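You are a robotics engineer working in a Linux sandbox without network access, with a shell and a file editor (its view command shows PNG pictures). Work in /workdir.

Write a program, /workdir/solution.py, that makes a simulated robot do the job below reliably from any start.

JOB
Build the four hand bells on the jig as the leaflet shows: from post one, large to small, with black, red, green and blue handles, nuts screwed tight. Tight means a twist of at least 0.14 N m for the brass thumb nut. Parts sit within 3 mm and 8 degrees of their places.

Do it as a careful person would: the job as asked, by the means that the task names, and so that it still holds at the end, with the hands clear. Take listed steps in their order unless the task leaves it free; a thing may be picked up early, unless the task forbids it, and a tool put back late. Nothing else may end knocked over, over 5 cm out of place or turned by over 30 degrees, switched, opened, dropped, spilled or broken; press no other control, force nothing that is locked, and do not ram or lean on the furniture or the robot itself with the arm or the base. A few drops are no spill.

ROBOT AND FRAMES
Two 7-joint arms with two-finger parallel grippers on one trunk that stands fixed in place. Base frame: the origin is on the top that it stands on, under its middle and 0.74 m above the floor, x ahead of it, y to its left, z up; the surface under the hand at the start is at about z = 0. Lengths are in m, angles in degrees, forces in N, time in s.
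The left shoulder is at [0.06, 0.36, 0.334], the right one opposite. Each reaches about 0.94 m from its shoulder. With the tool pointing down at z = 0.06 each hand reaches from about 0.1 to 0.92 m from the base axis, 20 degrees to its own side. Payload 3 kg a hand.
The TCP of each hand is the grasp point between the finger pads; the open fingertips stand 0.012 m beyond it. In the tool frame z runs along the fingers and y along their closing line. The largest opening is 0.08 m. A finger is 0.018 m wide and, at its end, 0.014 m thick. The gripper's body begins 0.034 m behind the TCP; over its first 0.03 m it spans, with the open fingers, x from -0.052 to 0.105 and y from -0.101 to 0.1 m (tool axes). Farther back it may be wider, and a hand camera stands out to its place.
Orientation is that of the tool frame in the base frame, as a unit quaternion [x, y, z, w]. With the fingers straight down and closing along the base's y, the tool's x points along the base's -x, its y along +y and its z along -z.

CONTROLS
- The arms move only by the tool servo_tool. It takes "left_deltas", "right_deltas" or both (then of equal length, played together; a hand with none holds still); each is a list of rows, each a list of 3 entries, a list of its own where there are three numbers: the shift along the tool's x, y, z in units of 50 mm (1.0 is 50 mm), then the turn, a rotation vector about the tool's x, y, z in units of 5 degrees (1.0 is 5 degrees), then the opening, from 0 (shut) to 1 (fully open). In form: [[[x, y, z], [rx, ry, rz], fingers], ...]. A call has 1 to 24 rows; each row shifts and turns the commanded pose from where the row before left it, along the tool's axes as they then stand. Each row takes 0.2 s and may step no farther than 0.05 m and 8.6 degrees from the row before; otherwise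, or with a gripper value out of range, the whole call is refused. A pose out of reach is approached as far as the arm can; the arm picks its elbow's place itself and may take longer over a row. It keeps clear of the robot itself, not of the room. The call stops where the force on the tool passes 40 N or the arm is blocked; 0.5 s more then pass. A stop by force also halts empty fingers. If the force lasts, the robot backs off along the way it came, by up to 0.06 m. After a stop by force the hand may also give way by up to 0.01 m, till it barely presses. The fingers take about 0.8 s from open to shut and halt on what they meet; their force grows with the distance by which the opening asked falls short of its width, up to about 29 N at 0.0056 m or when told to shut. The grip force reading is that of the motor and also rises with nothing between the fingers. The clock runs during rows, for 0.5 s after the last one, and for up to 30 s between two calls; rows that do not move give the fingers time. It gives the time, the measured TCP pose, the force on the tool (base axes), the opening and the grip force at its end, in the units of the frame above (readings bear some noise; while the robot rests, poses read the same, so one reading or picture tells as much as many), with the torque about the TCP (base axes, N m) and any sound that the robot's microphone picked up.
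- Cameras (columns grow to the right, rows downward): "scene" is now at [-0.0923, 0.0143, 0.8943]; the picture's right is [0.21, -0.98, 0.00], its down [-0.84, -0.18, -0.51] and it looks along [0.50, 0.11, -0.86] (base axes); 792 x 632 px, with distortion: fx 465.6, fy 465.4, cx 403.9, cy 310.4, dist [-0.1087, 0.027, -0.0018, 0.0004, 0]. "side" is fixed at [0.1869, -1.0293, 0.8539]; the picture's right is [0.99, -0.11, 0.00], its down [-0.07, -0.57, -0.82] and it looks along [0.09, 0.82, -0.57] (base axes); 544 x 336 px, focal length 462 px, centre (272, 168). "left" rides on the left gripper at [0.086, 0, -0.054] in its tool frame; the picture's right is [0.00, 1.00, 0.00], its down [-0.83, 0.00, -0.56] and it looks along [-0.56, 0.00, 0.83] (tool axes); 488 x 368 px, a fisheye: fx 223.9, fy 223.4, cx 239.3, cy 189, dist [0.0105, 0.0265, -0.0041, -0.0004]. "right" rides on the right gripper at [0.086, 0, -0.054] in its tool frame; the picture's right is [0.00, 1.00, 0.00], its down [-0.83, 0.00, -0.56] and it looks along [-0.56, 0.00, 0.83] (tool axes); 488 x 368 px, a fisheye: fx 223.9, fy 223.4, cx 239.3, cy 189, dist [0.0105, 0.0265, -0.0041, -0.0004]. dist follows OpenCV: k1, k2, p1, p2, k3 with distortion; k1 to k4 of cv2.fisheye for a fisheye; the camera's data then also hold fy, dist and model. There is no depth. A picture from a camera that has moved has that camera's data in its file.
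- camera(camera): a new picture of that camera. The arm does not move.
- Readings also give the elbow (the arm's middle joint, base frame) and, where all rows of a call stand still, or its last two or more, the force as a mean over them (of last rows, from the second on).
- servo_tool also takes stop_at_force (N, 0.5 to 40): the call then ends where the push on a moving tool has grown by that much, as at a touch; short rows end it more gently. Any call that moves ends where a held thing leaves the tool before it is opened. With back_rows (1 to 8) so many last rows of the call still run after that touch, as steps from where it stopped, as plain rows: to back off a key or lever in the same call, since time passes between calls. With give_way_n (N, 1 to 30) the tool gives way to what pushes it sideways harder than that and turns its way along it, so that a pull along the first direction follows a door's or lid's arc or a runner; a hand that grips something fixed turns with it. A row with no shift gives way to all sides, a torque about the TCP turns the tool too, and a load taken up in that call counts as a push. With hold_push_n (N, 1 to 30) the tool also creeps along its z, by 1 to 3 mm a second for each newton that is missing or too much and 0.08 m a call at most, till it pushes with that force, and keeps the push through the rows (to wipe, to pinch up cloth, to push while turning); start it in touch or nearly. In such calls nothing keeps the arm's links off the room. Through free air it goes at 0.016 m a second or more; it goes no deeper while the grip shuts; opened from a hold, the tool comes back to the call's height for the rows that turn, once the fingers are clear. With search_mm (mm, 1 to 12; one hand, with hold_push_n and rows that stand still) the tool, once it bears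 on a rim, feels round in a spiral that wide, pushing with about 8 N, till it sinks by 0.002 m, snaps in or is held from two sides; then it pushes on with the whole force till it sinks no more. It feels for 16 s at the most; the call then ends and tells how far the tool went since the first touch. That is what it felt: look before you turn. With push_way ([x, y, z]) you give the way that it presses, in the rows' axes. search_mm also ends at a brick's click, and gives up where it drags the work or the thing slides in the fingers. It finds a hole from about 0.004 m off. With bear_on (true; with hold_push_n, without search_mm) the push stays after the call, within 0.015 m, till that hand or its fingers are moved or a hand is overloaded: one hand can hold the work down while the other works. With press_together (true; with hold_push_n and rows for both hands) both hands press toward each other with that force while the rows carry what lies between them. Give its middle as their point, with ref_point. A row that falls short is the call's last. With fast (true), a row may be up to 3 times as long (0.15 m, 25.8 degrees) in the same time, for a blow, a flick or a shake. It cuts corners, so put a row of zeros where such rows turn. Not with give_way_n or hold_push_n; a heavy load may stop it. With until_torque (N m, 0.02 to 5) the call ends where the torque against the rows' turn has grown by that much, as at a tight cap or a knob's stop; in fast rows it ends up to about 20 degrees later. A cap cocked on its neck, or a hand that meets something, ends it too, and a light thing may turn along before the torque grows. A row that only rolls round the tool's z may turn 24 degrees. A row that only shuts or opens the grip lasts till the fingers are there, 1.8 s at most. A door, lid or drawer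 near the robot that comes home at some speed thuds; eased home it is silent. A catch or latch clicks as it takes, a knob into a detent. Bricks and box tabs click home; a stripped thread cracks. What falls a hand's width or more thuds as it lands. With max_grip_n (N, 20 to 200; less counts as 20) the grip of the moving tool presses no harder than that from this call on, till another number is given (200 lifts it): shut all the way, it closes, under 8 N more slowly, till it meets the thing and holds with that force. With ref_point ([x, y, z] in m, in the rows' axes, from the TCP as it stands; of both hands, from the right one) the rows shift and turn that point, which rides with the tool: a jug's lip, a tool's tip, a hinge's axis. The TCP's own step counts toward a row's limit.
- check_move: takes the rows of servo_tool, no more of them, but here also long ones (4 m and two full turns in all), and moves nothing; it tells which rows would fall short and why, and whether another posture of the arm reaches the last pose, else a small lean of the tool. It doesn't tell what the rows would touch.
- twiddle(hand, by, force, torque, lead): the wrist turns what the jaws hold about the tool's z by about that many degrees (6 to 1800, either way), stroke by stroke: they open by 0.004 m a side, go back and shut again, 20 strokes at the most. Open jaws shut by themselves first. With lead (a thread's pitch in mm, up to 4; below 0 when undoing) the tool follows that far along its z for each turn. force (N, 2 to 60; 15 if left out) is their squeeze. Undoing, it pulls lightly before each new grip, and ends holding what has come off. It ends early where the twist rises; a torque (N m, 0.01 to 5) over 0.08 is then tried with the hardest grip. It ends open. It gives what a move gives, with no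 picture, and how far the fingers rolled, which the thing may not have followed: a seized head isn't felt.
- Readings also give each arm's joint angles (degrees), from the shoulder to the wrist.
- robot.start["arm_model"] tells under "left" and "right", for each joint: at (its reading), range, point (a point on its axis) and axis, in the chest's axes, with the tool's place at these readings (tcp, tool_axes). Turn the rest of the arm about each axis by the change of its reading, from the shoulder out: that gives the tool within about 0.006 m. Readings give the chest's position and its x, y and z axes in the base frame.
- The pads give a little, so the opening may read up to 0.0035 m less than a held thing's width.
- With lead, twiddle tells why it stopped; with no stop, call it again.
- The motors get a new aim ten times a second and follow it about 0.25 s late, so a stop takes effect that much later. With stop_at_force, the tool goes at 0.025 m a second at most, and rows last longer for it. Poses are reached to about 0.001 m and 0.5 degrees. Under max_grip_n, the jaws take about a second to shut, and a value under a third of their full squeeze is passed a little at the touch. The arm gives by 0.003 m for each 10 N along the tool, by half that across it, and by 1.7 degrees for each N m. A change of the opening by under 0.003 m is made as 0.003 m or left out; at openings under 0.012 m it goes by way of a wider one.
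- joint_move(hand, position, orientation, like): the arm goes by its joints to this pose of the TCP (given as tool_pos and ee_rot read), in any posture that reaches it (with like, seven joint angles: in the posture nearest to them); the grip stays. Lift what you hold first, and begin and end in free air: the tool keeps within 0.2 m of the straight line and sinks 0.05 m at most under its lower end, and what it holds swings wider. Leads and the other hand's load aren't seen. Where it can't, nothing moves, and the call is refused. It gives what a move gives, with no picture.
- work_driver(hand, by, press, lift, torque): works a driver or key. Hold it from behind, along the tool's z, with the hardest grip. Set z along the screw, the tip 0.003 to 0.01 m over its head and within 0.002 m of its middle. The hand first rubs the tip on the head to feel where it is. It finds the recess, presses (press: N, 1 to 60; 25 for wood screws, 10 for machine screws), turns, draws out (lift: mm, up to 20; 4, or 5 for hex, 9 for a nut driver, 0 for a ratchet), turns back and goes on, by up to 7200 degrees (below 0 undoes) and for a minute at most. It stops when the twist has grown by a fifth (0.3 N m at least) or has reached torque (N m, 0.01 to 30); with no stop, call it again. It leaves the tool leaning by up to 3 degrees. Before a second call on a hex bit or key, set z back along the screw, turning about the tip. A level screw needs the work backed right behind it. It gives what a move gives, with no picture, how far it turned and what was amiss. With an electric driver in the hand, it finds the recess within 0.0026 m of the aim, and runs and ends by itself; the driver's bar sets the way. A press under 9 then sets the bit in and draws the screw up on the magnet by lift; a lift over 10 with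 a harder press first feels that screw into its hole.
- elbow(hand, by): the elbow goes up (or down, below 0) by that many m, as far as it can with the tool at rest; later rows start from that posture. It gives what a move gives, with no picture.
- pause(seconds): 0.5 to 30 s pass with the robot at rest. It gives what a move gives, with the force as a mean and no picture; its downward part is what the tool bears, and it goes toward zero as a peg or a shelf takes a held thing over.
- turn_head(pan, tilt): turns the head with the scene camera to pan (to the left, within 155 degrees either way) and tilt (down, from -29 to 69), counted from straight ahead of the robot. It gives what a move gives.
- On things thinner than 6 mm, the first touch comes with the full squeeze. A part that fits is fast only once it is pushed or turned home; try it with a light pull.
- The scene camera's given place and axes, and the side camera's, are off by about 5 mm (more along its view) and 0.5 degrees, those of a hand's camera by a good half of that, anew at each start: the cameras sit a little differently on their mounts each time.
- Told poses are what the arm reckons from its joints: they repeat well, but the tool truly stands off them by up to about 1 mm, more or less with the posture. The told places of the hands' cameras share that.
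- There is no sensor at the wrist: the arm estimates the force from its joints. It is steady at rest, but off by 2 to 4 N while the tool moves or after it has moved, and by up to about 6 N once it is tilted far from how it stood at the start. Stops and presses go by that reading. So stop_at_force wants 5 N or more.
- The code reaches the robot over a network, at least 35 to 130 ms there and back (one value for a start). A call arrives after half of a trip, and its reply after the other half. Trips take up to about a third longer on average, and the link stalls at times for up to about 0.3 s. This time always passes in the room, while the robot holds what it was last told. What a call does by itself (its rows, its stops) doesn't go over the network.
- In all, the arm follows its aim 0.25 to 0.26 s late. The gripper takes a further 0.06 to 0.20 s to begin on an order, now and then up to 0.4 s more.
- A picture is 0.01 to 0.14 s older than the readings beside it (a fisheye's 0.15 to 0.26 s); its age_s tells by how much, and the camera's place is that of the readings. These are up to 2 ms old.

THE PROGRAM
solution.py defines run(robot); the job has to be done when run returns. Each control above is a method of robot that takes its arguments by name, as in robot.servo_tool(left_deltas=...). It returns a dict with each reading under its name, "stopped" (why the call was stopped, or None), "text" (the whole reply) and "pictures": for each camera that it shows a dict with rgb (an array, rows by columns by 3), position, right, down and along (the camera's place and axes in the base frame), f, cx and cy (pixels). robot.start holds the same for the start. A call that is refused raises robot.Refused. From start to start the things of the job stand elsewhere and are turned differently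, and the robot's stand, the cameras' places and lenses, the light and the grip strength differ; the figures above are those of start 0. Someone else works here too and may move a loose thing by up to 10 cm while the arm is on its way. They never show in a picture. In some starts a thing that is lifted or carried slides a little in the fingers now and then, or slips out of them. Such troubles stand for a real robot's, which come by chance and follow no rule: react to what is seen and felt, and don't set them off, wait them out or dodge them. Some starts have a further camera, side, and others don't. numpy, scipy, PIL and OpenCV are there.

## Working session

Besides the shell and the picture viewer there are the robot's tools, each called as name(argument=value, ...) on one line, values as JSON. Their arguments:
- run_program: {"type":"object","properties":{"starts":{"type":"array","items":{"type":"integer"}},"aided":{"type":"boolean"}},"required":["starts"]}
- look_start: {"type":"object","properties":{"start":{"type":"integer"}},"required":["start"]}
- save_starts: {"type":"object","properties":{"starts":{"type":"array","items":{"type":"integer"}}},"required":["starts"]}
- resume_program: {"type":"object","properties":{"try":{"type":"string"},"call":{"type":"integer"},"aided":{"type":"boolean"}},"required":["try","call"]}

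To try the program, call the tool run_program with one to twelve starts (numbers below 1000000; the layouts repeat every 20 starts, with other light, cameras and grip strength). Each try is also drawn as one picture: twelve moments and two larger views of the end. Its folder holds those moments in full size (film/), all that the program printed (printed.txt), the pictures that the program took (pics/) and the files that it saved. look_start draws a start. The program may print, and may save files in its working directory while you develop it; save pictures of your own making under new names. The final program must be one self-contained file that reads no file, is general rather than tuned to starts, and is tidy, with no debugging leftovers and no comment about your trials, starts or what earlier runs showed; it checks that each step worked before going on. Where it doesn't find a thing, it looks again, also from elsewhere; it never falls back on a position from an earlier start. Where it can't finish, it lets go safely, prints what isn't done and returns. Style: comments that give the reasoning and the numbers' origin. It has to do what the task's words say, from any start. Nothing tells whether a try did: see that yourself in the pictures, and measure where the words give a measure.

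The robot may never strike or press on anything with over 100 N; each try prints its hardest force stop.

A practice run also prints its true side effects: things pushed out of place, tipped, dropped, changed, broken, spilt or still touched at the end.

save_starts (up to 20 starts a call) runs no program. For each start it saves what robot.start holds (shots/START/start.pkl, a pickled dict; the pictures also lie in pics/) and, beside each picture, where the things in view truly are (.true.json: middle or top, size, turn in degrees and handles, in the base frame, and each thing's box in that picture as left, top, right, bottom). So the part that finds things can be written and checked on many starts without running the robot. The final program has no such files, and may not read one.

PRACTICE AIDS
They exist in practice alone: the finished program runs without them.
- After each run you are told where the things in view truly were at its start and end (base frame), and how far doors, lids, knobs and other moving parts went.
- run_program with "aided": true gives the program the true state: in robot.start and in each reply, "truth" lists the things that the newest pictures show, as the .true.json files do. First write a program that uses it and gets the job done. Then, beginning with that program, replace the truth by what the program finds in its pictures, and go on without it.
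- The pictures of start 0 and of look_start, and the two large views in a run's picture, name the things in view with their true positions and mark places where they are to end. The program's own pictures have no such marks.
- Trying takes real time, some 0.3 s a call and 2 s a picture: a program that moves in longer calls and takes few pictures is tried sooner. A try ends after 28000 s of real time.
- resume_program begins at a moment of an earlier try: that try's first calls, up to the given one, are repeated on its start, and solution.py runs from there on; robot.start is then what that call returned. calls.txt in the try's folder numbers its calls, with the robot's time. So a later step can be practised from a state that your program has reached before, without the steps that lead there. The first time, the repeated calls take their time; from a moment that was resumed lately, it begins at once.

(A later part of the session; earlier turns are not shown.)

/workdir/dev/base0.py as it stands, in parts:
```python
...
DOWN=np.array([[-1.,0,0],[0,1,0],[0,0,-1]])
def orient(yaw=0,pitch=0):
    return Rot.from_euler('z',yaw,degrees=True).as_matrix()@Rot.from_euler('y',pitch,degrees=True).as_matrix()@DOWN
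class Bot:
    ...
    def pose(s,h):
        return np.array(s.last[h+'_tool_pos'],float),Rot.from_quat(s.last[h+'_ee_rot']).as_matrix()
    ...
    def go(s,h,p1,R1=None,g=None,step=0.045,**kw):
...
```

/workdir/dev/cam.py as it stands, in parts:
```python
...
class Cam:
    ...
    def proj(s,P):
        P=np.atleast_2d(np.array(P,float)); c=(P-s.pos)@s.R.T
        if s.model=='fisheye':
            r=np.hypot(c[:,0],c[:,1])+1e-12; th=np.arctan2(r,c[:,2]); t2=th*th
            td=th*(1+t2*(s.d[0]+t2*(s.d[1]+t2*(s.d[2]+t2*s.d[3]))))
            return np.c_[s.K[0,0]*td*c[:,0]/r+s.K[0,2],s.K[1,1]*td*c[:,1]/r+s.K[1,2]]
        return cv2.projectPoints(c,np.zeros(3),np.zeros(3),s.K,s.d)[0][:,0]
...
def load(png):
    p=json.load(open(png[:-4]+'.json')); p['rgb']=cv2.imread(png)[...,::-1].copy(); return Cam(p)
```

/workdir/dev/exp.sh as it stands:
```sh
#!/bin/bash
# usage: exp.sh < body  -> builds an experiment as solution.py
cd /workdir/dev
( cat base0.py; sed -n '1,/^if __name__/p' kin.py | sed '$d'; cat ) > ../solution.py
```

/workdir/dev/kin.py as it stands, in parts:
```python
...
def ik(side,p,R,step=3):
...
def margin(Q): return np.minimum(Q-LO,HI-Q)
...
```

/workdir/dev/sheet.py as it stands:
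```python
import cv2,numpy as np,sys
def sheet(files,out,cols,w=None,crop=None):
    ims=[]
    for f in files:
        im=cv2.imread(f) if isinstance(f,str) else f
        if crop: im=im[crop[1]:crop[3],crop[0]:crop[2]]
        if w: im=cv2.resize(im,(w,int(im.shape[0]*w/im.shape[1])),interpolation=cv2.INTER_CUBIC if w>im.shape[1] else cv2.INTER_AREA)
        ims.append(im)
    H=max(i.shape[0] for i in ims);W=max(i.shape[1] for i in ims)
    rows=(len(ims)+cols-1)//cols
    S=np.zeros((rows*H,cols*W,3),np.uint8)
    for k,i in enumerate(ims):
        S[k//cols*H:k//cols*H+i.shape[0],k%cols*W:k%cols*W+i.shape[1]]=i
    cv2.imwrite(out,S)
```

run_program(starts=[12], aided=true)

```text
start 12: the program ran to its end; ended at 60 s after 47 calls; force stops 0; side effects: none; picture: runs/003_start12/film.png
truly, at the start (base frame, m): hand bell jig middle [0.295, 0.19, 0.035], turned -90.0 degrees; clapper rod middle [0.43, 0.57, 0.078], turned -90.0 degrees; bell cup middle [0.35, 0.447, 0.031], turned 90.0 degrees; copper ferrule middle [0.349, -0.048, 0.011], turned -106.0 degrees; black bell handle middle [0.205, -0.08, 0.026], turned 123.0 degrees; clapper rod middle [0.43, 0.52, 0.078], turned -90.0 degrees; bell cup middle [0.26, 0.543, 0.029], turned 90.0 degrees; copper ferrule middle [0.301, -0.087, 0.011], turned -105.0 degrees; red bell handle middle [0.444, -0.068, 0.026], turned -85.0 degrees; clapper rod middle [0.43, 0.47, 0.078], turned -90.0 degrees; bell cup middle [0.35, 0.543, 0.027], turned 90.0 degrees; copper ferrule middle [0.42, -0.15, 0.011], turned -1.0 degrees; green bell handle middle [0.348, -0.171, 0.032], turned 167.0 degrees; clapper rod middle [0.43, 0.42, 0.078], turned -90.0 degrees; bell cup middle [0.236, 0.418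, 0.025], turned 61.0 degrees; copper ferrule middle [0.447, -0.194, 0.005], turned -24.0 degrees
truly, at the end (base frame, m): hand bell jig middle [0.295, 0.19, 0.035], turned -90.0 degrees; clapper rod middle [0.43, 0.57, 0.078], turned -90.0 degrees; bell cup middle [0.35, 0.447, 0.031], turned 90.0 degrees; copper ferrule middle [0.349, -0.048, 0.011], turned -106.0 degrees; black bell handle middle [0.205, -0.08, 0.026], turned 123.0 degrees; clapper rod middle [0.43, 0.52, 0.078], turned -90.0 degrees; bell cup middle [0.26, 0.543, 0.029], turned 90.0 degrees; copper ferrule middle [0.301, -0.087, 0.011], turned -105.0 degrees; red bell handle middle [0.444, -0.068, 0.026], turned -85.0 degrees; clapper rod middle [0.43, 0.47, 0.078], turned -90.0 degrees; bell cup middle [0.35, 0.543, 0.027], turned 90.0 degrees; copper ferrule middle [0.42, -0.15, 0.011], turned -1.0 degrees; green bell handle middle [0.348, -0.171, 0.032], turned 167.0 degrees; clapper rod middle [0.43, 0.42, 0.078], turned -90.0 degrees; bell cup middle [0.236, 0.418, 0.025], turned 61.0 degrees; copper ferrule middle [0.447, -0.194, 0.005], turned -24.0 degrees
6  0.2] [0.24 0.3  0.04] F [1.9, -1.1, 1.4] gap 0.0046 None [] 35.0 [-101.6, -42.3, 117.8, 140.9, 164.8, -12.9, -80.4]
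left go [0.43 0.42 0.17] err mm [-0.9  0.   0.4] [-0.15 -0.18 -0.08] F [2.7, -0.7, -1.3] gap 0.0046 None [] 36.0 [-94.7, -31.4, 111.9, 144.1, 146.8, -19.7, -66.7]
left go [0.43 0.38 0.2 ] err mm [ 0.6  0.1 -0.5] [-0.1  -0.27 -0.1 ] F [1.2, -1.3, 0.4] gap 0.0046 None [] 37.1 [-88.6, -26.3, 110.3, 141.3, 146.7, -28.7, -65.8]
left go [0.43 0.42 0.17] err mm [-0.6  0.1 -0.2] [ 0.27  0.32 -0.06] F [1.2, -2.0, 0.2] gap 0.0046 None [] 38.3 [-95.7, -31.0, 113.2, 143.9, 145.5, -20.5, -65.7]
left go [0.43  0.42  0.117] err mm [ 0.7  0.1 -0.2] [-0.24  0.19 -0.04] F [2.5, -0.5, 0.9] gap 0.0046 None [] 41.0 [-102.3, -40.0, 122.3, 142.8, 148.6, -13.1, -61.7]
left go [0.4307 0.4201 0.1168] err mm [ 0.   0.1 -0.1] [ 0.09 -0.37 -0.04] F [2.2, -0.7, 0.3] gap 0.0316 None [] 42.1 [-101.9, -40.4, 122.0, 143.0, 148.7, -12.8, -61.4]
left go [0.43 0.42 0.25] err mm [ 1.  -1.8  0.2] [0.15 0.08 0.22] F [2.0, -0.7, 0.5] gap 0.0316 None [] 44.1 [-77.4, -20.0, 91.6, 141.7, 143.5, -32.8, -73.5]
left go [0.43 0.42 0.25] err mm [ 0.1  0.  -0.9] [ 11.93 -20.71  32.29] F [1.7, -0.3, 0.7] gap 0.0799 None [] 45.6 [-60.8, -9.7, 62.2, 137.1, 163.3, -32.7, -132.1]
[ -2.58180332   1.52323647 -11.68642873 141.45777125 173.51619555
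 -61.51166688 -10.        ]
JM left [0.27 0.44 0.24] err [ 0.  -0.6  0.6] [ 0.09 -0.04 -0.14] like [ -3.   2. -12. 141. 174. -62. -10.] got [-79.3, -76.6, 65.1, 161.5, 40.1, 96.4, 117.1] 52.9 None
left go [0.25 0.44 0.11] err mm [ 9.8  0.  54.8] [-0.11 10.78  0.  ] F [0.2, -0.6, 0.2] gap 0.0799 None [] 54.4 [-75.1, -98.5, 81.2, 173.7, 71.8, 103.2, 109.1]
left go [0.24  0.43  0.075] err mm [21.3 10.3 87.2] [ 0.   10.67  0.  ] F [-0.1, 0.3, 0.5] gap 0.0799 None [] 55.3 [-75.1, -98.2, 81.9, 173.7, 72.6, 102.8, 109.3]
left go [0.24  0.43  0.075] err mm [21.6 10.  85.3] [ 5.37  9.78 58.56] F [0.0, 0.2, 1.1] gap 0.0799 None [] 56.2 [-75.1, -98.6, 82.5, 173.7, 73.3, 103.2, 108.0]
left go [0.25  0.53  0.085] err mm [ 12.7 -83.4  71.3] [ 4.88  9.17 55.02] F [-0.1, -1.1, 1.3] gap 0.0799 None [] 56.9 [-76.3, -98.7, 83.8, 173.8, 75.1, 102.5, 103.4]
left go [0.35  0.45  0.085] err mm [-0.2  0.1 -0.6] [-0.35  0.64 -0.28] F [-0.7, -1.5, 0.2] gap 0.0799 None [] 58.1 [-86.0, -82.3, 98.2, 164.5, 95.4, 80.9, 89.3]
left go [0.33 0.4  0.25] err mm [-1.8 -1.6 -0.8] [ 0.33 -0.76  0.19] F [-0.5, 0.3, -0.1] gap 0.0799 None [] 59.8 [-71.4, -92.1, 61.6, 166.6, 63.1, 97.7, 100.8]
```

```bash
cd /workdir/dev; cut -c1-220 ../runs/003_start12/printed.txt | head -18; python3 -c "
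from sheet import *
import glob
f=sorted(glob.glob('../runs/003_start12/pics/*left.png'));print([x[-12:] for x in f])
sheet(f[1:10],'a.png',3,w=650)
"
```

```text
[63.2, -19.4, -33.3, 135.6, -12.1, 61.3, 37.3]
right go [ 0.45 -0.4   0.35] err mm [-0.1 -0.3 -0.2] [ 0.   -0.11  0.11] F [-0.1, 0.8, 0.5] gap 0.0799 None [] 1.2 [-2.8, -28.5, -2.8, 144.5, -1.4, 63.8, -4.8]
JM left [0.43 0.42 0.25] err [0.1 0.2 0. ] [ 0.11 -0.23  0.  ] like [-11. -24.   2. 156.   1.  47. -10.] got [-10.5, -23.8, 1.3, 156.5, 0.7, 47.1, -9.7] 4.0 None
left go [0.4  0.15 0.2 ] err mm [-0.5 -0.6  0.7] [-0.11  0.23  0.23] F [-0.8, 1.0, 0.5] gap 0.0799 None [] 6.1 [7.0, -14.0, 26.0, 154.7, 10.1, 38.5, 24.5]
left go [0.36 0.07 0.1 ] err mm [ 0.3  0.3 -0.2] [ 0.17  0.17 -0.38] F [-0.5, 0.8, 1.8] gap 0.0799 None [] 7.3 [10.2, 13.1, 29.2, 142.2, 9.2, 42.6, 31.7]
left go [0.3  0.07 0.14] err mm [-1.   0.5  0.4] [-0.36 -0.44  0.2 ] F [1.9, 0.2, 0.5] gap 0.0799 None [] 8.7 [15.0, -9.5, 38.3, 164.8, -8.1, 16.4, 61.0]
left go [0.25 0.07 0.1 ] err mm [ 0.7  0.4 -0.2] [0.23 0.19 0.04] F [0.7, 0.6, 0.0] gap 0.0799 None [] 9.8 [-24.2, -14.2, 83.1, 168.2, -39.7, 4.7, 99.2]
left go [0.36 0.07 0.2 ] err mm [-0.1  0.1  0.6] [-0.23  0.34 -0.46] F [-0.5, 1.1, 0.3] gap 0.0799 None [] 11.3 [19.5, -10.7, 25.2, 151.6, 7.8, 38.4, 37.8]
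left go [0.36 0.07 0.2 ] err mm [ 0.3 -0.8 -0.9] [ 0.16 -0.32  0.32] F [-0.2, 0.1, -0.3] gap 0.0799 None [] 14.1 [28.6, -9.8, 16.0, 151.7, 3.8, 37.8, -48.3]
left go [0.36 0.07 0.13] err mm [-0.2  0.5  0.2] [-0.05 -0.16 -0.34] F [-0.2, 0.2, 1.5] gap 0.0799 None [] 16.4 [30.6, 6.9, 5.1, 143.5, 36.1, 49.0, -143.3]
left go [0.36 0.07 0.22] err mm [ 0.4  0.1 -0.8] [-0.08 -0.08  0.49] F [-0.4, 0.9, 0.3] gap 0.0799 None [] 18.9 [28.0, -12.7, 16.5, 150.9, 5.4, 41.3, -49.5]
left go [0.43 0.1  0.22] err mm [-0.2 -0.8 -0.1] [0.11 0.34 0.23] F [-0.4, 0.9, 0.3] gap 0.0799 None [] 21.7 [14.7, -6.8, 20.6, 144.3, 3.7, 42.4, 32.6]
left go [0.5  0.42 0.2 ] err mm [ 1.5 -0.5  0.2] [ 0.11 -0.23 -0.23] F [0.5, 0.2, -0.7] gap 0.0324 None [] 24.6 [-3.7, -5.3, -4.0, 146.8, -0.7, 38.3, -7.3]
left go [0.5  0.42 0.14] err mm [-0.2  0.8  0.5] [ 0.    0.34 -0.23] F [-0.5, -0.9, -0.3] gap 0.0324 None [] 26.3 [-3.7, 3.2, -4.1, 148.1, 0.5, 29.0, -8.4]
left go [0.43 0.42 0.19] err mm [-0.8 -0.5 -0.2] [-0.25 -0.37  0.11] F [-0.2, 2.3, -1.5] gap 0.0324 None [] 28.8 [0.6, -14.8, -22.0, 160.8, 57.7, 41.8, -128.6]
left go [0.43 0.42 0.19] err mm [ 0.5  0.5 -0.1] [ 0.15 -0.05  0.08] F [3.2, 0.0, 0.6] gap 0.0324 None [] 32.6 [-90.2, -34.3, 101.3, 141.3, 164.9, -21.2, -89.7]
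left go [0.43  0.42  0.115] err mm [ 0.  -0.6  0.3] [-0.24  0.19 -0.04] F [1.0, -0.2, 0.9] gap 0.0324 None [] 33.7 [-101.7, -41.9, 117.8, 140.9, 164.9, -12.8, -80.5]
left go [0.43  0.42  0.115] err mm [-0.2  0.6  0.2] [0.24 0.3  0.04] F [1.9, -1.1, 1.4] gap 0.0046 None [] 35.0 [-101.6, -42.3, 117.8, 140.9, 164.8, -12.9, -80.4]
['000_left.png', '006_left.png', '008_left.png', '010_left.png', '016_left.png', '022_left.png', '027_left.png', '030_left.png', '032_left.png', '034_left.png', '043_left.png', '046_left.png', '048_left.png', '052_left.png', '055_left.png']
```

View /workdir/dev/a.png

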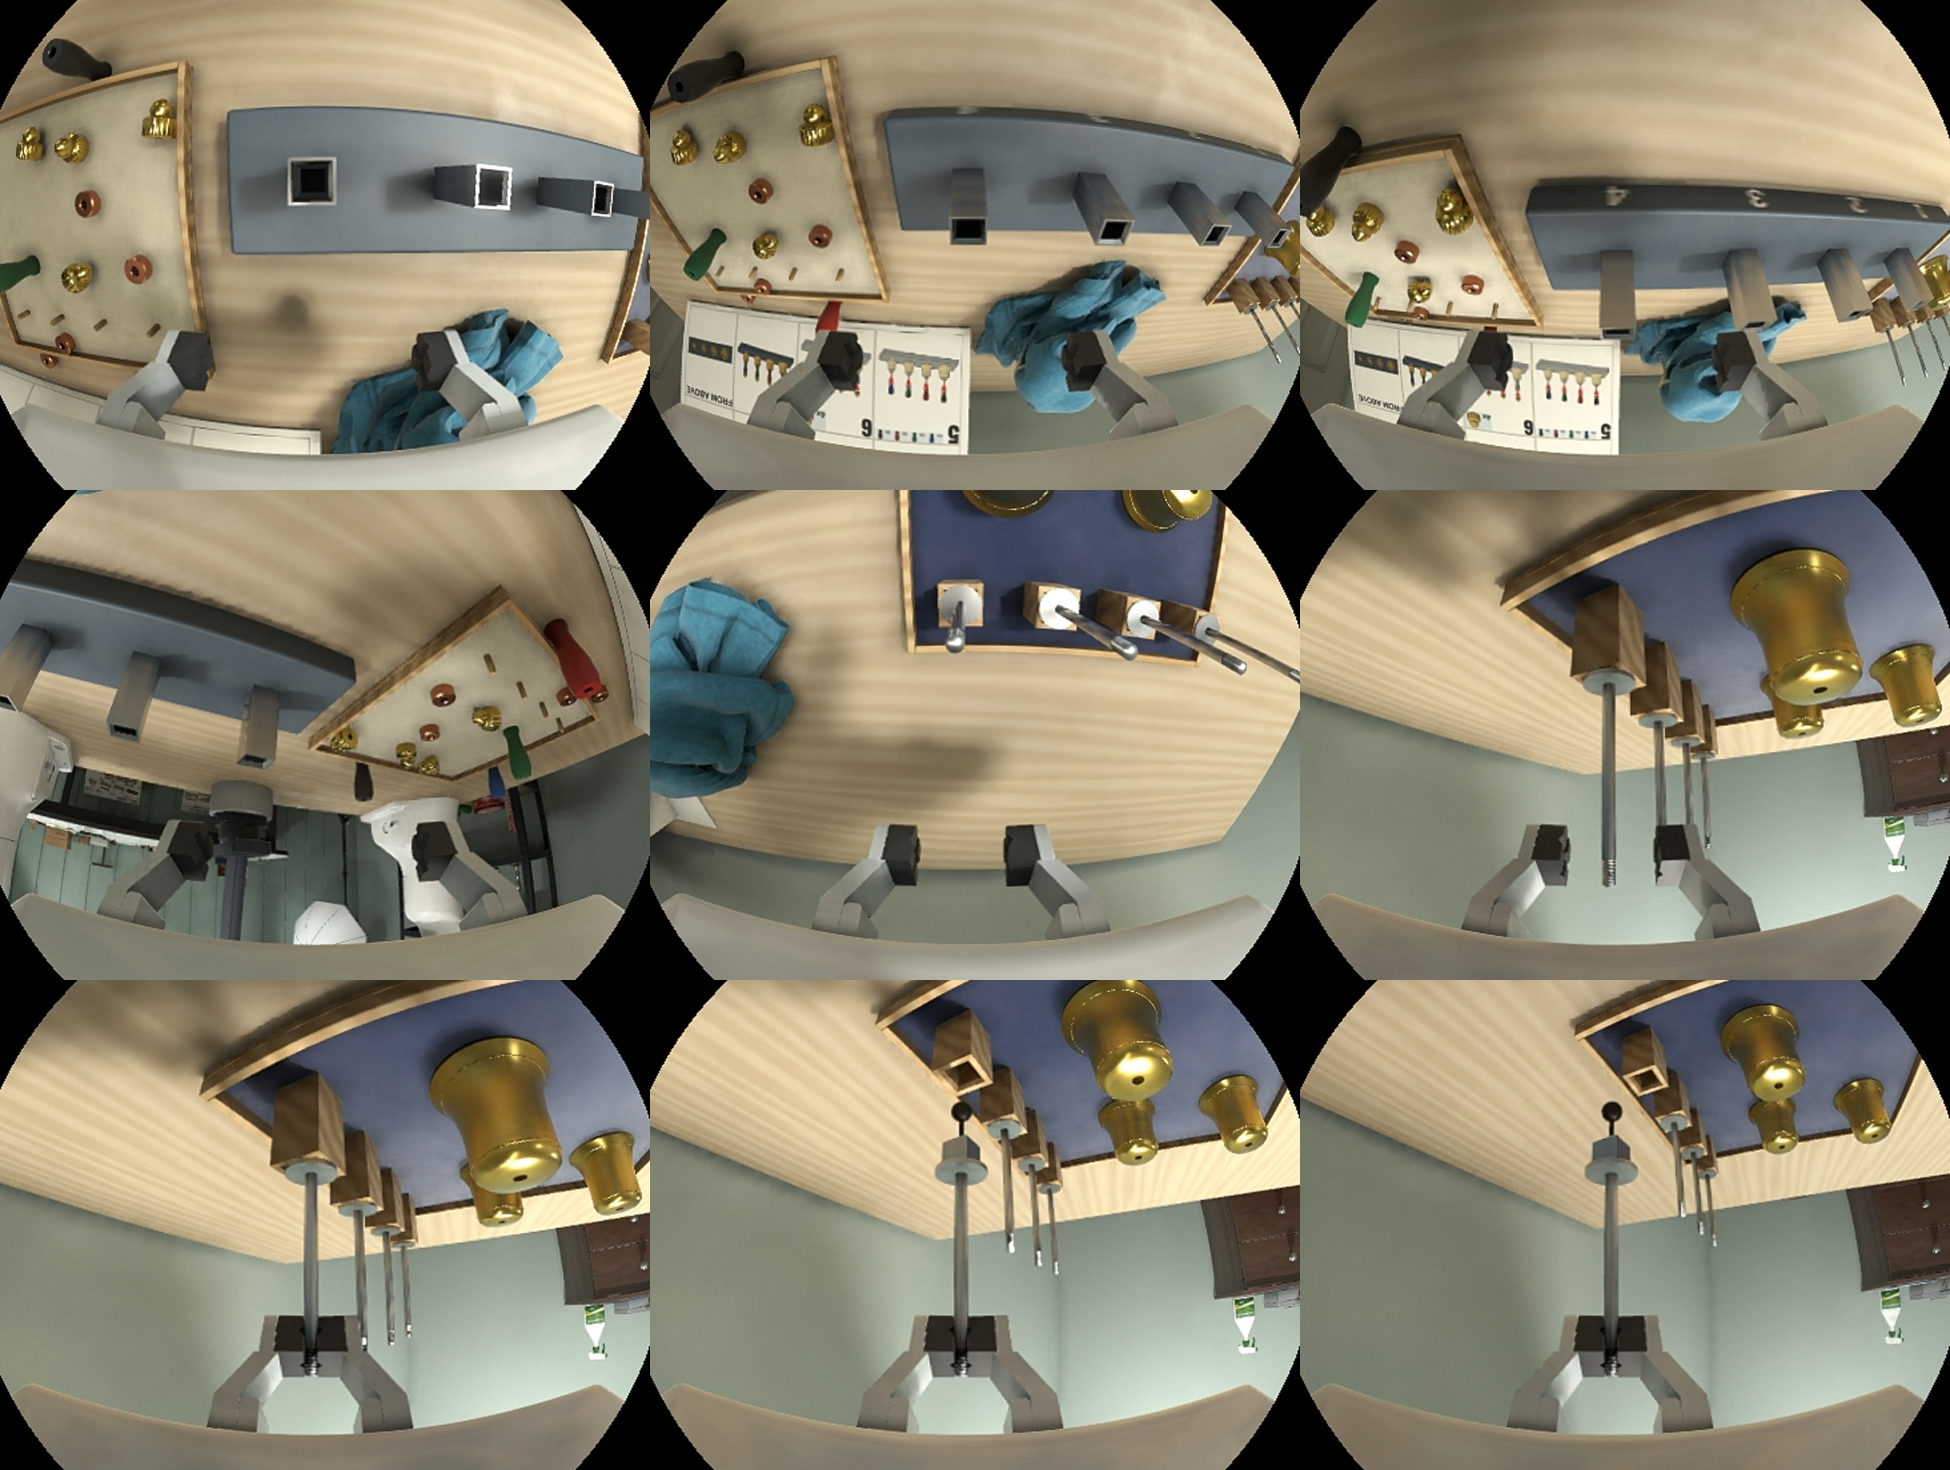

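```bash
cd /workdir/dev; cat >> base0.py <<'E'
def jm(b,h,p,R,like=None):
    kw={} if like is None else dict(like=[float(x) for x in like])
    b.last=b.r.joint_move(hand=h,position=[float(x) for x in p],orientation=Rot.from_matrix(R).as_quat().tolist(),**kw)
    q,Q=b.pose(h)
    print('JM',h,np.round(p,3),'err',((q-p)*1e3).round(1),np.degrees(Rot.from_matrix(Q@R.T).as_rotvec()).round(2),'like',None if like is None else np.round(like),'got',b.last[h+'_joint angles'],b.last['t'],b.last['stopped'])
def best(h,p,R,cond=lambda Q:True):
    Q=ik(h,np.array(p),R,2);sc=margin(Q).min(1)-0.05*np.abs(Q[:,2])-1000*(1-(np.ones(len(Q))*cond(Q)));return Q[sc.argmax()]
E
./exp.sh <<'E'
def run(robot):
    b=Bot(robot);L='left';H='right';cam=lambda h='left':robot.camera(camera=h)
    def show(tag,r,h=H):
        b.last=r;p,R=b.pose(h);print(tag,r['t'],((p-P0)*1e3).round(1),np.degrees(Rot.from_matrix(R@DOWN.T).as_rotvec()).round(2),r[h+'_ft_force'],r[h+'_joint angles'],r['stopped'])
    P0=np.array([0.40,-0.1,0.2]);jm(b,H,P0,orient(0))
    for i in range(2):show('pause',robot.pause(seconds=0.5))
    Z=[[0,0,0],[0,0,0],1]
    sv=lambda rows,**k:robot.servo_tool(right_deltas=rows,**k)
    show('zero',sv([Z]))
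    show('+y100',sv([[[0,1,0],[0,0,0],1]]*2))
    for i in range(3):show('pause',robot.pause(seconds=0.5))
    show('-y100',sv([[[0,-1,0],[0,0,0],1]]*2))
    show('zero',sv([Z]));show('zero',sv([Z]))
    for i in range(5):show('+y0.2',sv([[[0,0.004,0],[0,0,0],1]]))
    for i in range(5):show('-y0.2',sv([[[0,-0.004,0],[0,0,0],1]]))
    for i in range(4):show('+x0.5',sv([[[-0.01,0,0],[0,0,0],1]]))
    show('-x2',sv([[[0.04,0,0],[0,0,0],1]]))
    for i in range(3):
        show('+y100',sv([[[0,1,0],[0,0,0],1]]*2))
        show('-y100',sv([[[0,-1,0],[0,0,0],1]]*2))
    show('pause',robot.pause(seconds=1))
    show('down50 slow',sv([[[0,0,0.2],[0,0,0],1]]*5+[Z,Z]))
    show('up50 slow',sv([[[0,0,-0.2],[0,0,0],1]]*5+[Z,Z]))
    show('roll96',sv([[[0,0,0],[0,0,4.8],1]]*4+[Z,Z]))
    show('roll-192',sv([[[0,0,0],[0,0,-4.8],1]]*8+[Z,Z]))
    show('roll96',sv([[[0,0,0],[0,0,4.8],1]]*4+[Z,Z]))
    print(robot.check_move(right_deltas=[[[0,0,-2],[0,0,0],1],[[6,0,0],[0,0,0],1],[[-30,0,0],[0,0,0],1]]))
    b.go(H,[0.45,-0.4,0.35],orient(0))
    # flipped posture
    p=np.array([0.43,0.42,0.25]);jm(b,L,p,orient(0),best(L,p,orient(0),lambda Q:abs(Q[:,4])<20))
    p=np.array([0.27,0.44,0.24]);R=orient(180,25)@np.eye(3)
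    R=Rot.from_rotvec([0,-25,0],degrees=True).as_matrix()@orient(180)
    q=best(L,p,R,lambda Q:(abs(Q[:,4])>90)&(abs(Q[:,2])<90));print(q)
    try: jm(b,L,p,R,q)
    except robot.Refused as e: print('refused',e)
    cam();robot.camera(camera='scene')
    b.go(L,[0.25,0.44,0.11],orient(180));cam()
    b.go(L,[0.24,0.43,0.075],orient(180));cam();robot.camera(camera='side')
    b.go(L,[0.24,0.43,0.075],orient(150))
    b.go(L,[0.25,0.53,0.085],orient(150));cam()
    b.go(L,[0.33,0.45,0.085],orient(180));cam()
    b.go(L,[0.30,0.45,0.25],R)
    p=np.array([0.43,0.42,0.25]);jm(b,L,p,orient(0),best(L,p,orient(0),lambda Q:abs(Q[:,4])<20))
E
python3 - <<'E'
from kin import *
from base0 import *
np.set_printoptions(precision=0,suppress=True,linewidth=170)
for a in (-25,0,25):
  for yaw in (180,135,-135):
    p=np.array([0.27,0.44,0.24]);R=Rot.from_rotvec([0,a,0],degrees=True).as_matrix()@orient(yaw)
    Q=ik('left',p,R,2);Q=Q[(abs(Q[:,4])>90)&(abs(Q[:,2])<90)]
    if len(Q):print(a,yaw,R[:,2]*100,Q[margin(Q).min(1).argmax()],margin(Q).min(1).max())
E
```

```text
-25 180 [ 42.   0. -91.] [  5. -43. -24. 167. 162. -31.  -2.] 2.0457226606601218
-25 135 [ 42.   0. -91.] [  6. -44. -24. 167. 161. -31. -46.] 1.9258487700134026
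-25 -135 [ 42.   0. -91.] [  6. -44. -24. 167. 161. -31.  44.] 1.9258487700134062
0 180 [   0.    0. -100.] [ -32.  -18.    9.  153. -176.  -45.  -26.] -12.158431249929379
0 135 [   0.    0. -100.] [ -9. -18. -10. 153. 176. -45. -60.] -12.126075346376489
0 -135 [   0.    0. -100.] [ -9. -18. -10. 153. 176. -45.  30.] -12.126075346376481
25 180 [-42.   0. -91.] [  64.    9.  -82.  141. -179.  -61.  -20.] -28.160620590709662
25 135 [-42.   0. -91.] [ 63.   8. -81. 141. 180. -61. -64.] -28.157899629815844
25 -135 [-42.   0. -91.] [ 63.   8. -81. 141. 180. -61.  26.] -28.157899629815844
```

run_program(starts=[12], aided=true)

```text
start 12: the program ran to its end; ended at 64 s after 56 calls; force stops 0; side effects: none; picture: runs/004_start12/film.png
truly, at the start (base frame, m): hand bell jig middle [0.295, 0.19, 0.035], turned -90.0 degrees; clapper rod middle [0.43, 0.57, 0.078], turned -90.0 degrees; bell cup middle [0.35, 0.447, 0.031], turned 90.0 degrees; copper ferrule middle [0.349, -0.048, 0.011], turned -106.0 degrees; black bell handle middle [0.205, -0.08, 0.026], turned 123.0 degrees; clapper rod middle [0.43, 0.52, 0.078], turned -90.0 degrees; bell cup middle [0.26, 0.543, 0.029], turned 90.0 degrees; copper ferrule middle [0.301, -0.087, 0.011], turned -105.0 degrees; red bell handle middle [0.444, -0.068, 0.026], turned -85.0 degrees; clapper rod middle [0.43, 0.47, 0.078], turned -90.0 degrees; bell cup middle [0.35, 0.543, 0.027], turned 90.0 degrees; copper ferrule middle [0.42, -0.15, 0.011], turned -1.0 degrees; green bell handle middle [0.348, -0.171, 0.032], turned 167.0 degrees; clapper rod middle [0.43, 0.42, 0.078], turned -90.0 degrees; bell cup middle [0.236, 0.418, 0.025], turned 61.0 degrees; copper ferrule middle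 [0.447, -0.194, 0.005], turned -24.0 degrees
truly, at the end (base frame, m): hand bell jig middle [0.295, 0.19, 0.035], turned -90.0 degrees; clapper rod middle [0.43, 0.57, 0.078], turned -90.0 degrees; bell cup middle [0.35, 0.447, 0.031], turned 90.0 degrees; copper ferrule middle [0.349, -0.048, 0.011], turned -106.0 degrees; black bell handle middle [0.205, -0.08, 0.026], turned 123.0 degrees; clapper rod middle [0.43, 0.52, 0.078], turned -90.0 degrees; bell cup middle [0.26, 0.543, 0.029], turned 90.0 degrees; copper ferrule middle [0.301, -0.087, 0.011], turned -105.0 degrees; red bell handle middle [0.444, -0.068, 0.026], turned -85.0 degrees; clapper rod middle [0.43, 0.47, 0.078], turned -90.0 degrees; bell cup middle [0.35, 0.543, 0.027], turned 90.0 degrees; copper ferrule middle [0.42, -0.15, 0.011], turned -1.0 degrees; green bell handle middle [0.348, -0.171, 0.032], turned 167.0 degrees; clapper rod middle [0.43, 0.42, 0.078], turned -90.0 degrees; bell cup middle [0.236, 0.418, 0.025], turned 61.0 degrees; copper ferrule middle [0.447, -0.194, 0.005], turned -24.0 degrees
 0.047]}, {'name': 'copper ferrule', 'centre': [0.42, -0.15, 0.011], 'size': [0.018, 0.018, 0.01], 'yaw': -1.0, 'tilt': 0, 'foot_top_z': [0.006, 0.016]}, {'name': 'green bell handle', 'centre': [0.348, -0.171, 0.032], 'size': [0.02, 0.02, 0.052], 'yaw': 167.0, 'tilt': 0, 'foot_top_z': [0.006, 0.058]}, {'name': 'clapper rod', 'centre': [0.43, 0.42, 0.078], 'size': [0.021, 0.021, 0.09], 'yaw': -90.0, 'tilt': 0, 'foot_top_z': [0.033, 0.123]}, {'name': 'bell cup', 'centre': [0.236, 0.418, 0.025], 'size': [0.042, 0.044, 0.037], 'yaw': 61.0, 'tilt': 0, 'foot_top_z': [0.006, 0.043]}, {'name': 'copper ferrule', 'centre': [0.447, -0.194, 0.005], 'size': [0.018, 0.018, 0.01], 'yaw': -24.0, 'tilt':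 0, 'foot_top_z': [0.0, 0.01]}], 'pictures': {}}
right go [ 0.45 -0.4   0.35] err mm [-1.3 -0.5  0.4] [ 0.   -0.11 -0.23] F [0.5, 0.5, 0.8] gap 0.0799 None [] 42.7 [-18.2, -29.2, 11.1, 144.5, 6.0, 64.3, -10.9]
JM left [0.43 0.42 0.25] err [-0.3  0.4  0.4] [-0.11 -0.23 -0.11] like [-11. -24.   2. 156.   1.  47. -10.] got [-10.7, -23.9, 1.5, 156.5, 1.0, 47.2, -10.1] 45.5 None
[ -29.95950462  -36.26845648  -10.61700791  166.58793613 -161.52172552
  -30.95946918  -54.        ]
JM left [0.27 0.44 0.24] err [0.  0.1 0.4] [ 0.05  0.04 -0.22] like [ -30.  -36.  -11.  167. -162.  -31.  -54.] got [-31.3, -36.2, -9.9, 166.7, -160.4, -31.2, -55.7] 50.1 None
left go [0.25 0.44 0.11] err mm [ 1.1 -0.2  6.4] [-0.11 -1.38  0.  ] F [-0.1, 0.1, 0.4] gap 0.0799 None [] 52.2 [-94.5, -5.0, 65.3, 160.8, -164.8, -20.8, -43.3]
left go [0.24  0.43  0.075] err mm [-0.2 -0.1 -0.1] [ 0.11 -0.    0.34] F [0.4, 0.4, 0.9] gap 0.0799 None [] 53.6 [-151.3, -9.2, 116.2, 165.1, -142.3, -13.5, -71.5]
left go [0.24  0.43  0.075] err mm [0.3 0.  0. ] [-0.03 -0.11 -0.13] F [0.5, 0.2, 0.1] gap 0.0799 None [] 55.0 [-151.2, -9.3, 115.7, 165.3, -141.3, -13.5, -103.2]
left go [0.25  0.53  0.085] err mm [-0.5  0.5 -0.6] [-0.16  0.28 -0.13] F [-0.7, -0.4, -0.4] gap 0.0799 None [] 56.2 [-164.2, -22.1, 109.0, 157.0, -125.7, -25.8, -135.4]
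left go [0.33  0.45  0.085] err mm [ 0.5 -0.9  0.4] [ 0.34 -0.    0.  ] F [-0.2, 0.1, 0.4] gap 0.0799 None [] 57.6 [-140.4, -28.5, 109.4, 152.6, -120.3, -31.1, -84.1]
left go [0.3  0.45 0.25] err mm [-0.3  1.3 -0.3] [-0.41 -0.18  0.26] F [0.3, 0.6, -1.2] gap 0.0799 None [] 59.5 [-40.8, -30.2, -2.4, 162.4, -149.5, -32.8, -66.4]
JM left [0.43 0.42 0.25] err [ 0.   0.2 -0.5] [0.   0.   0.11] like [-11. -24.   2. 156.   1.  47. -10.] got [-9.7, -23.6, 0.5, 156.4, 0.3, 47.3, -9.3] 63.8 None
```

```bash
cd /workdir; cut -c1-600 runs/004_start12/printed.txt
```

```text
JM right [ 0.4 -0.1  0.2] err [-0.6  0.   0. ] [-0.23 -0.11  0.11] like None got [16.0, -8.6, 22.0, 149.8, 4.8, 38.3, 33.9] 1.5 None
pause 2.6 [0.4 0.2 0.1] [-0.11  0.    0.11] [0.3, 0.5, 0.4] [16.0, -8.4, 21.9, 149.7, 5.0, 38.3, 33.6] None
pause 3.6 [0.4 0.2 0.1] [-0.11  0.    0.11] [0.4, 0.5, 0.4] [16.0, -8.4, 21.9, 149.7, 5.0, 38.3, 33.6] None
zero 4.3 [0.4 0.2 0.1] [-0.11  0.    0.11] [0.4, 0.4, 0.3] [16.0, -8.4, 21.9, 149.7, 5.0, 38.3, 33.6] None
+y100 5.3 [-3.000e-01  1.003e+02 -1.000e-01] [-0.34  0.    0.11] [-0.2, 0.0, 0.0] [19.3, 2.8, 27.4, 137.0, -2.3, 40.7, 48.3] None
pause 6.3 [-2.000e-01  1.003e+02 -1.000e-01] [-0.11  0.    0.11] [-0.3, 0.4, 0.5] [19.3, 2.7, 27.3, 137.2, -2.0, 40.4, 48.0] None
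pause 7.4 [-2.000e-01  1.003e+02 -1.000e-01] [-0.11  0.    0.11] [-0.2, 0.4, 0.4] [19.3, 2.7, 27.3, 137.2, -2.0, 40.4, 48.0] None
pause 8.4 [-2.000e-01  1.003e+02 -1.000e-01] [-0.11  0.    0.11] [-0.2, 0.3, 0.5] [19.3, 2.7, 27.3, 137.2, -2.0, 40.4, 48.0] None
-y100 9.4 [ 0.2 -0.6 -0.1] [ 0.23 -0.11  0.11] [1.0, 0.9, 1.2] [15.5, -8.6, 22.3, 149.9, 5.5, 38.0, 33.1] None
zero 10.1 [ 0.1  0.  -0.1] [-0.11  0.    0.11] [0.1, 1.0, 1.1] [15.5, -8.5, 22.4, 149.7, 5.1, 38.3, 33.5] None
zero 10.9 [ 0.1  0.  -0.1] [-0.11  0.    0.11] [0.3, 0.9, 1.2] [15.5, -8.5, 22.4, 149.7, 5.1, 38.3, 33.5] None
+y0.2 11.6 [0.1 0.  0. ] [-0.11  0.    0.11] [0.2, 0.9, 1.1] [15.5, -8.5, 22.4, 149.7, 5.1, 38.3, 33.5] None
+y0.2 12.4 [ 0.1  0.  -0.1] [-0.11  0.    0.11] [0.2, 0.7, 1.2] [15.5, -8.5, 22.4, 149.7, 5.1, 38.3, 33.5] None
+y0.2 13.1 [ 0.1  0.  -0.1] [-0.11  0.    0.11] [0.2, 0.9, 1.2] [15.5, -8.5, 22.4, 149.7, 5.1, 38.3, 33.5] None
+y0.2 13.9 [0.  0.9 0.1] [-0.11  0.    0.11] [0.3, 0.8, 0.2] [15.5, -8.4, 22.5, 149.6, 5.1, 38.3, 33.7] None
+y0.2 14.6 [0.  0.8 0.1] [-0.11  0.    0.11] [0.3, 0.6, 0.3] [15.5, -8.4, 22.5, 149.7, 5.1, 38.3, 33.7] None
-y0.2 15.4 [0.  0.8 0.1] [-0.11  0.    0.11] [0.3, 0.8, 0.1] [15.5, -8.4, 22.5, 149.7, 5.1, 38.3, 33.7] None
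-y0.2 16.1 [0.  0.8 0.1] [-0.11  0.    0.11] [0.3, 0.8, 0.0] [15.5, -8.4, 22.5, 149.7, 5.1, 38.3, 33.7] None
-y0.2 16.9 [0.  0.8 0.1] [-0.11  0.    0.11] [0.2, 0.8, 0.1] [15.5, -8.4, 22.5, 149.7, 5.1, 38.3, 33.7] None
-y0.2 17.6 [ 0.2 -0.1  0. ] [-0.11  0.    0.11] [0.4, 0.6, 0.5] [15.5, -8.5, 22.4, 149.7, 5.1, 38.2, 33.5] None
-y0.2 18.4 [ 0.2 -0.1  0. ] [-0.11  0.    0.11] [0.4, 0.6, 0.5] [15.5, -8.5, 22.4, 149.7, 5.1, 38.2, 33.5] None
+x0.5 19.1 [ 0.1 -0.1  0. ] [-0.11  0.    0.11] [0.4, 0.5, 0.5] [15.5, -8.5, 22.4, 149.7, 5.1, 38.2, 33.5] None
+x0.5 19.9 [ 1.4  0.2 -0.1] [-0.11  0.    0.11] [-0.1, 1.0, 1.0] [15.4, -8.3, 22.4, 149.6, 5.0, 38.3, 33.5] None
+x0.5 20.6 [ 1.3  0.2 -0.1] [-0.11  0.    0.11] [0.0, 1.1, 1.0] [15.4, -8.3, 22.4, 149.6, 5.0, 38.3, 33.5] None
+x0.5 21.4 [ 2.2  0.3 -0.1] [-0.11  0.    0.11] [-0.8, 0.9, 0.8] [15.4, -8.1, 22.4, 149.4, 4.9, 38.3, 33.6] None
-x2 22.1 [ 0.2 -0.1 -0.5] [-0.11  0.    0.11] [0.5, 0.3, 1.0] [15.5, -8.5, 22.4, 149.7, 5.1, 38.2, 33.5] None
+y100 23.1 [ -0.5 100.9  -0.4] [-0.34  0.    0.11] [0.7, 0.6, 0.8] [18.9, 2.9, 27.9, 137.0, -2.4, 40.7, 48.4] None
-y100 24.2 [-0.4 -0.3  0.1] [0.   0.   0.23] [-1.2, 0.5, 0.0] [15.1, -8.7, 22.9, 149.9, 5.5, 38.2, 33.3] None
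+y100 25.3 [1.000e-01 1.002e+02 2.000e-01] [-0.23  0.    0.23] [-0.3, 0.5, 0.4] [18.3, 2.8, 28.3, 137.1, -2.2, 40.6, 48.1] None
-y100 26.2 [-0.1 -0.3  0.1] [ 0.23 -0.11  0.11] [0.8, 1.0, 0.1] [14.7, -8.7, 23.3, 150.0, 5.8, 38.0, 33.0] None
+y100 27.1 [1.000e-01 1.002e+02 1.000e-01] [-0.34  0.    0.11] [-0.5, 0.1, -0.4] [17.8, 2.9, 28.8, 137.0, -2.4, 40.7, 48.3] None
-y100 28.1 [-0.1 -0.3  0. ] [ 0.23 -0.11  0.11] [1.2, 0.7, 1.2] [14.2, -8.7, 23.7, 149.9, 5.9, 38.0, 32.9] None
pause 29.6 [-0.1 -0.1 -0.4] [-0.11  0.    0.11] [0.4, 0.8, 0.6] [14.1, -8.6, 23.8, 149.8, 5.5, 38.2, 33.3] None
down50 slow 31.6 [ -0.5   0.  -49.8] [-0.11  0.    0.11] [-0.8, 1.0, 0.7] [13.2, -0.7, 24.3, 151.2, 0.5, 29.5, 36.9] None
up50 slow 33.5 [0.1 0.8 0. ] [-0.11  0.    0.11] [-0.2, -0.3, -0.2] [14.2, -8.5, 23.9, 149.7, 5.5, 38.3, 33.3] None
roll96 36.1 [0.1 0.  0.1] [ -0.13  -0.13 -96.16] [0.1, 0.6, 0.5] [-21.3, -15.2, 60.6, 149.1, 20.4, 40.5, 118.7] None
roll-192 38.6 [ 0.3  0.3 -0.3] [ 0.39  0.   95.91] [-0.3, 0.9, 1.4] [7.1, -9.0, 30.9, 149.7, 7.9, 38.4, -64.3] None
roll96 40.4 [0.2 0.2 0. ] [0.   0.23 0.11] [-1.0, -0.2, 0.5] [-5.3, -10.6, 43.8, 149.5, 11.9, 39.0, 28.6] None
{'stopped': None, 'text': 'right hand would fall short: row 3 (row 3: the arm is stretched; short by 0.798 m and 0.0 degrees; no clear posture reaches the last pose from here)', 'right hand would fall short': 'row 3 (row 3: the arm is stretched; short by 0.798 m and 0.0 degrees; no clear posture reaches the last pose from here)', 'truth': [{'name': 'hand bell jig', 'centre': [0.295, 0.19, 0.035], 'size': [0.33, 0.084, 0.07], 'yaw': -90.0, 'tilt': 0, 'foot_top_z': [0.0, 0.07]}, {'name': 'clapper rod', 'centre': [0.43, 0.57, 0.078], 'size': [0.021, 0.021, 0.09], 'yaw': -90.0, 'tilt': 0, 'foot_to
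right go [ 0.45 -0.4   0.35] err mm [-1.3 -0.5  0.4] [ 0.   -0.11 -0.23] F [0.5, 0.5, 0.8] gap 0.0799 None [] 42.7 [-18.2, -29.2, 11.1, 144.5, 6.0, 64.3, -10.9]
JM left [0.43 0.42 0.25] err [-0.3  0.4  0.4] [-0.11 -0.23 -0.11] like [-11. -24.   2. 156.   1.  47. -10.] got [-10.7, -23.9, 1.5, 156.5, 1.0, 47.2, -10.1] 45.5 None
[ -29.95950462  -36.26845648  -10.61700791  166.58793613 -161.52172552
  -30.95946918  -54.        ]
JM left [0.27 0.44 0.24] err [0.  0.1 0.4] [ 0.05  0.04 -0.22] like [ -30.  -36.  -11.  167. -162.  -31.  -54.] got [-31.3, -36.2, -9.9, 166.7, -160.4, -31.2, -55.7] 50.1 None
left go [0.25 0.44 0.11] err mm [ 1.1 -0.2  6.4] [-0.11 -1.38  0.  ] F [-0.1, 0.1, 0.4] gap 0.0799 None [] 52.2 [-94.5, -5.0, 65.3, 160.8, -164.8, -20.8, -43.3]
left go [0.24  0.43  0.075] err mm [-0.2 -0.1 -0.1] [ 0.11 -0.    0.34] F [0.4, 0.4, 0.9] gap 0.0799 None [] 53.6 [-151.3, -9.2, 116.2, 165.1, -142.3, -13.5, -71.5]
left go [0.24  0.43  0.075] err mm [0.3 0.  0. ] [-0.03 -0.11 -0.13] F [0.5, 0.2, 0.1] gap 0.0799 None [] 55.0 [-151.2, -9.3, 115.7, 165.3, -141.3, -13.5, -103.2]
left go [0.25  0.53  0.085] err mm [-0.5  0.5 -0.6] [-0.16  0.28 -0.13] F [-0.7, -0.4, -0.4] gap 0.0799 None [] 56.2 [-164.2, -22.1, 109.0, 157.0, -125.7, -25.8, -135.4]
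left go [0.33  0.45  0.085] err mm [ 0.5 -0.9  0.4] [ 0.34 -0.    0.  ] F [-0.2, 0.1, 0.4] gap 0.0799 None [] 57.6 [-140.4, -28.5, 109.4, 152.6, -120.3, -31.1, -84.1]
left go [0.3  0.45 0.25] err mm [-0.3  1.3 -0.3] [-0.41 -0.18  0.26] F [0.3, 0.6, -1.2] gap 0.0799 None [] 59.5 [-40.8, -30.2, -2.4, 162.4, -149.5, -32.8, -66.4]
JM left [0.43 0.42 0.25] err [ 0.   0.2 -0.5] [0.   0.   0.11] like [-11. -24.   2. 156.   1.  47. -10.] got [-9.7, -23.6, 0.5, 156.4, 0.3, 47.3, -9.3] 63.8 None
```

```bash
cd /workdir/dev; cat >> cam.py <<'E'
def rect(c,o,ex,ey,x0,x1,y0,y1,s=10,grid=5):
    "view of the plane o+a*ex+b*ey, a in x0..x1, b in y0..y1 (mm), s px/mm, b upward"
    a=np.arange(x0,x1,1/s);b=np.arange(y1,y0,-1/s);A,B=np.meshgrid(a,b)
    P=np.array(o)+(A.reshape(-1,1)*np.array(ex)+B.reshape(-1,1)*np.array(ey))/1000
    uv=c.proj(P).astype(np.float32).reshape(len(b),len(a),2)
    im=cv2.remap(np.ascontiguousarray(c.rgb[...,::-1]),uv[...,0],uv[...,1],cv2.INTER_CUBIC)
    if grid:
        for x in range(int(np.ceil(x0/grid))*grid,int(x1),grid):
            u=int((x-x0)*s);cv2.line(im,(u,0),(u,8),(0,0,255),1)
            if x%(2*grid)==0:cv2.putText(im,str(x),(u-8,20),0,0.4,(0,0,255))
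            for y in range(int(np.ceil(y0/grid))*grid,int(y1),grid):
                cv2.circle(im,(u,int((y1-y)*s)),1,(0,0,255),-1)
        for y in range(int(np.ceil(y0/grid))*grid,int(y1),grid):
            v=int((y1-y)*s)
            if y%(2*grid)==0:cv2.putText(im,str(y),(0,v+4),0,0.4,(0,0,255))
    return im
def side(c,o,x0,x1,y0,y1,s=10):
    d=np.array(o)-c.pos;d[2]=0;d/=np.linalg.norm(d)
    return rect(c,o,[d[1],-d[0],0],[0,0,1],x0,x1,y0,y1,s)
E
python3 - <<'E'
from cam import *
from sheet import *
d='../runs/003_start12/pics/'
c=load(d+'006_left.png');a=rect(c,[.295,.07,.07],[0,1,0],[1,0,0],-20,20,-20,20,12)
c=load(d+'034_left.png');b=side(c,[.43,.38,.085],-18,18,0,135,9)
c=load(d+'027_left.png');e=side(c,[.43,.42,0],-20,20,-5,130,9)
f=side(c,[.35,.447,0],-40,40,-15,70,9)
c=load(d+'010_left.png');g=rect(c,[.253,.07,0],[0,-1,0],[0,0,1],-60,55,-10,40,6)
H=max(x.shape[0] for x in (b,e))
S=np.zeros((H,b.shape[1]+e.shape[1]+f.shape[1]+a.shape[1],3),np.uint8)
x=0
for i in(b,e,f,a):S[:i.shape[0],x:x+i.shape[1]]=i;x+=i.shape[1]
S[850:850+g.shape[0],700:700+g.shape[1]]=g
cv2.imwrite('a.png',S)
E
```

```text
(no output)
```

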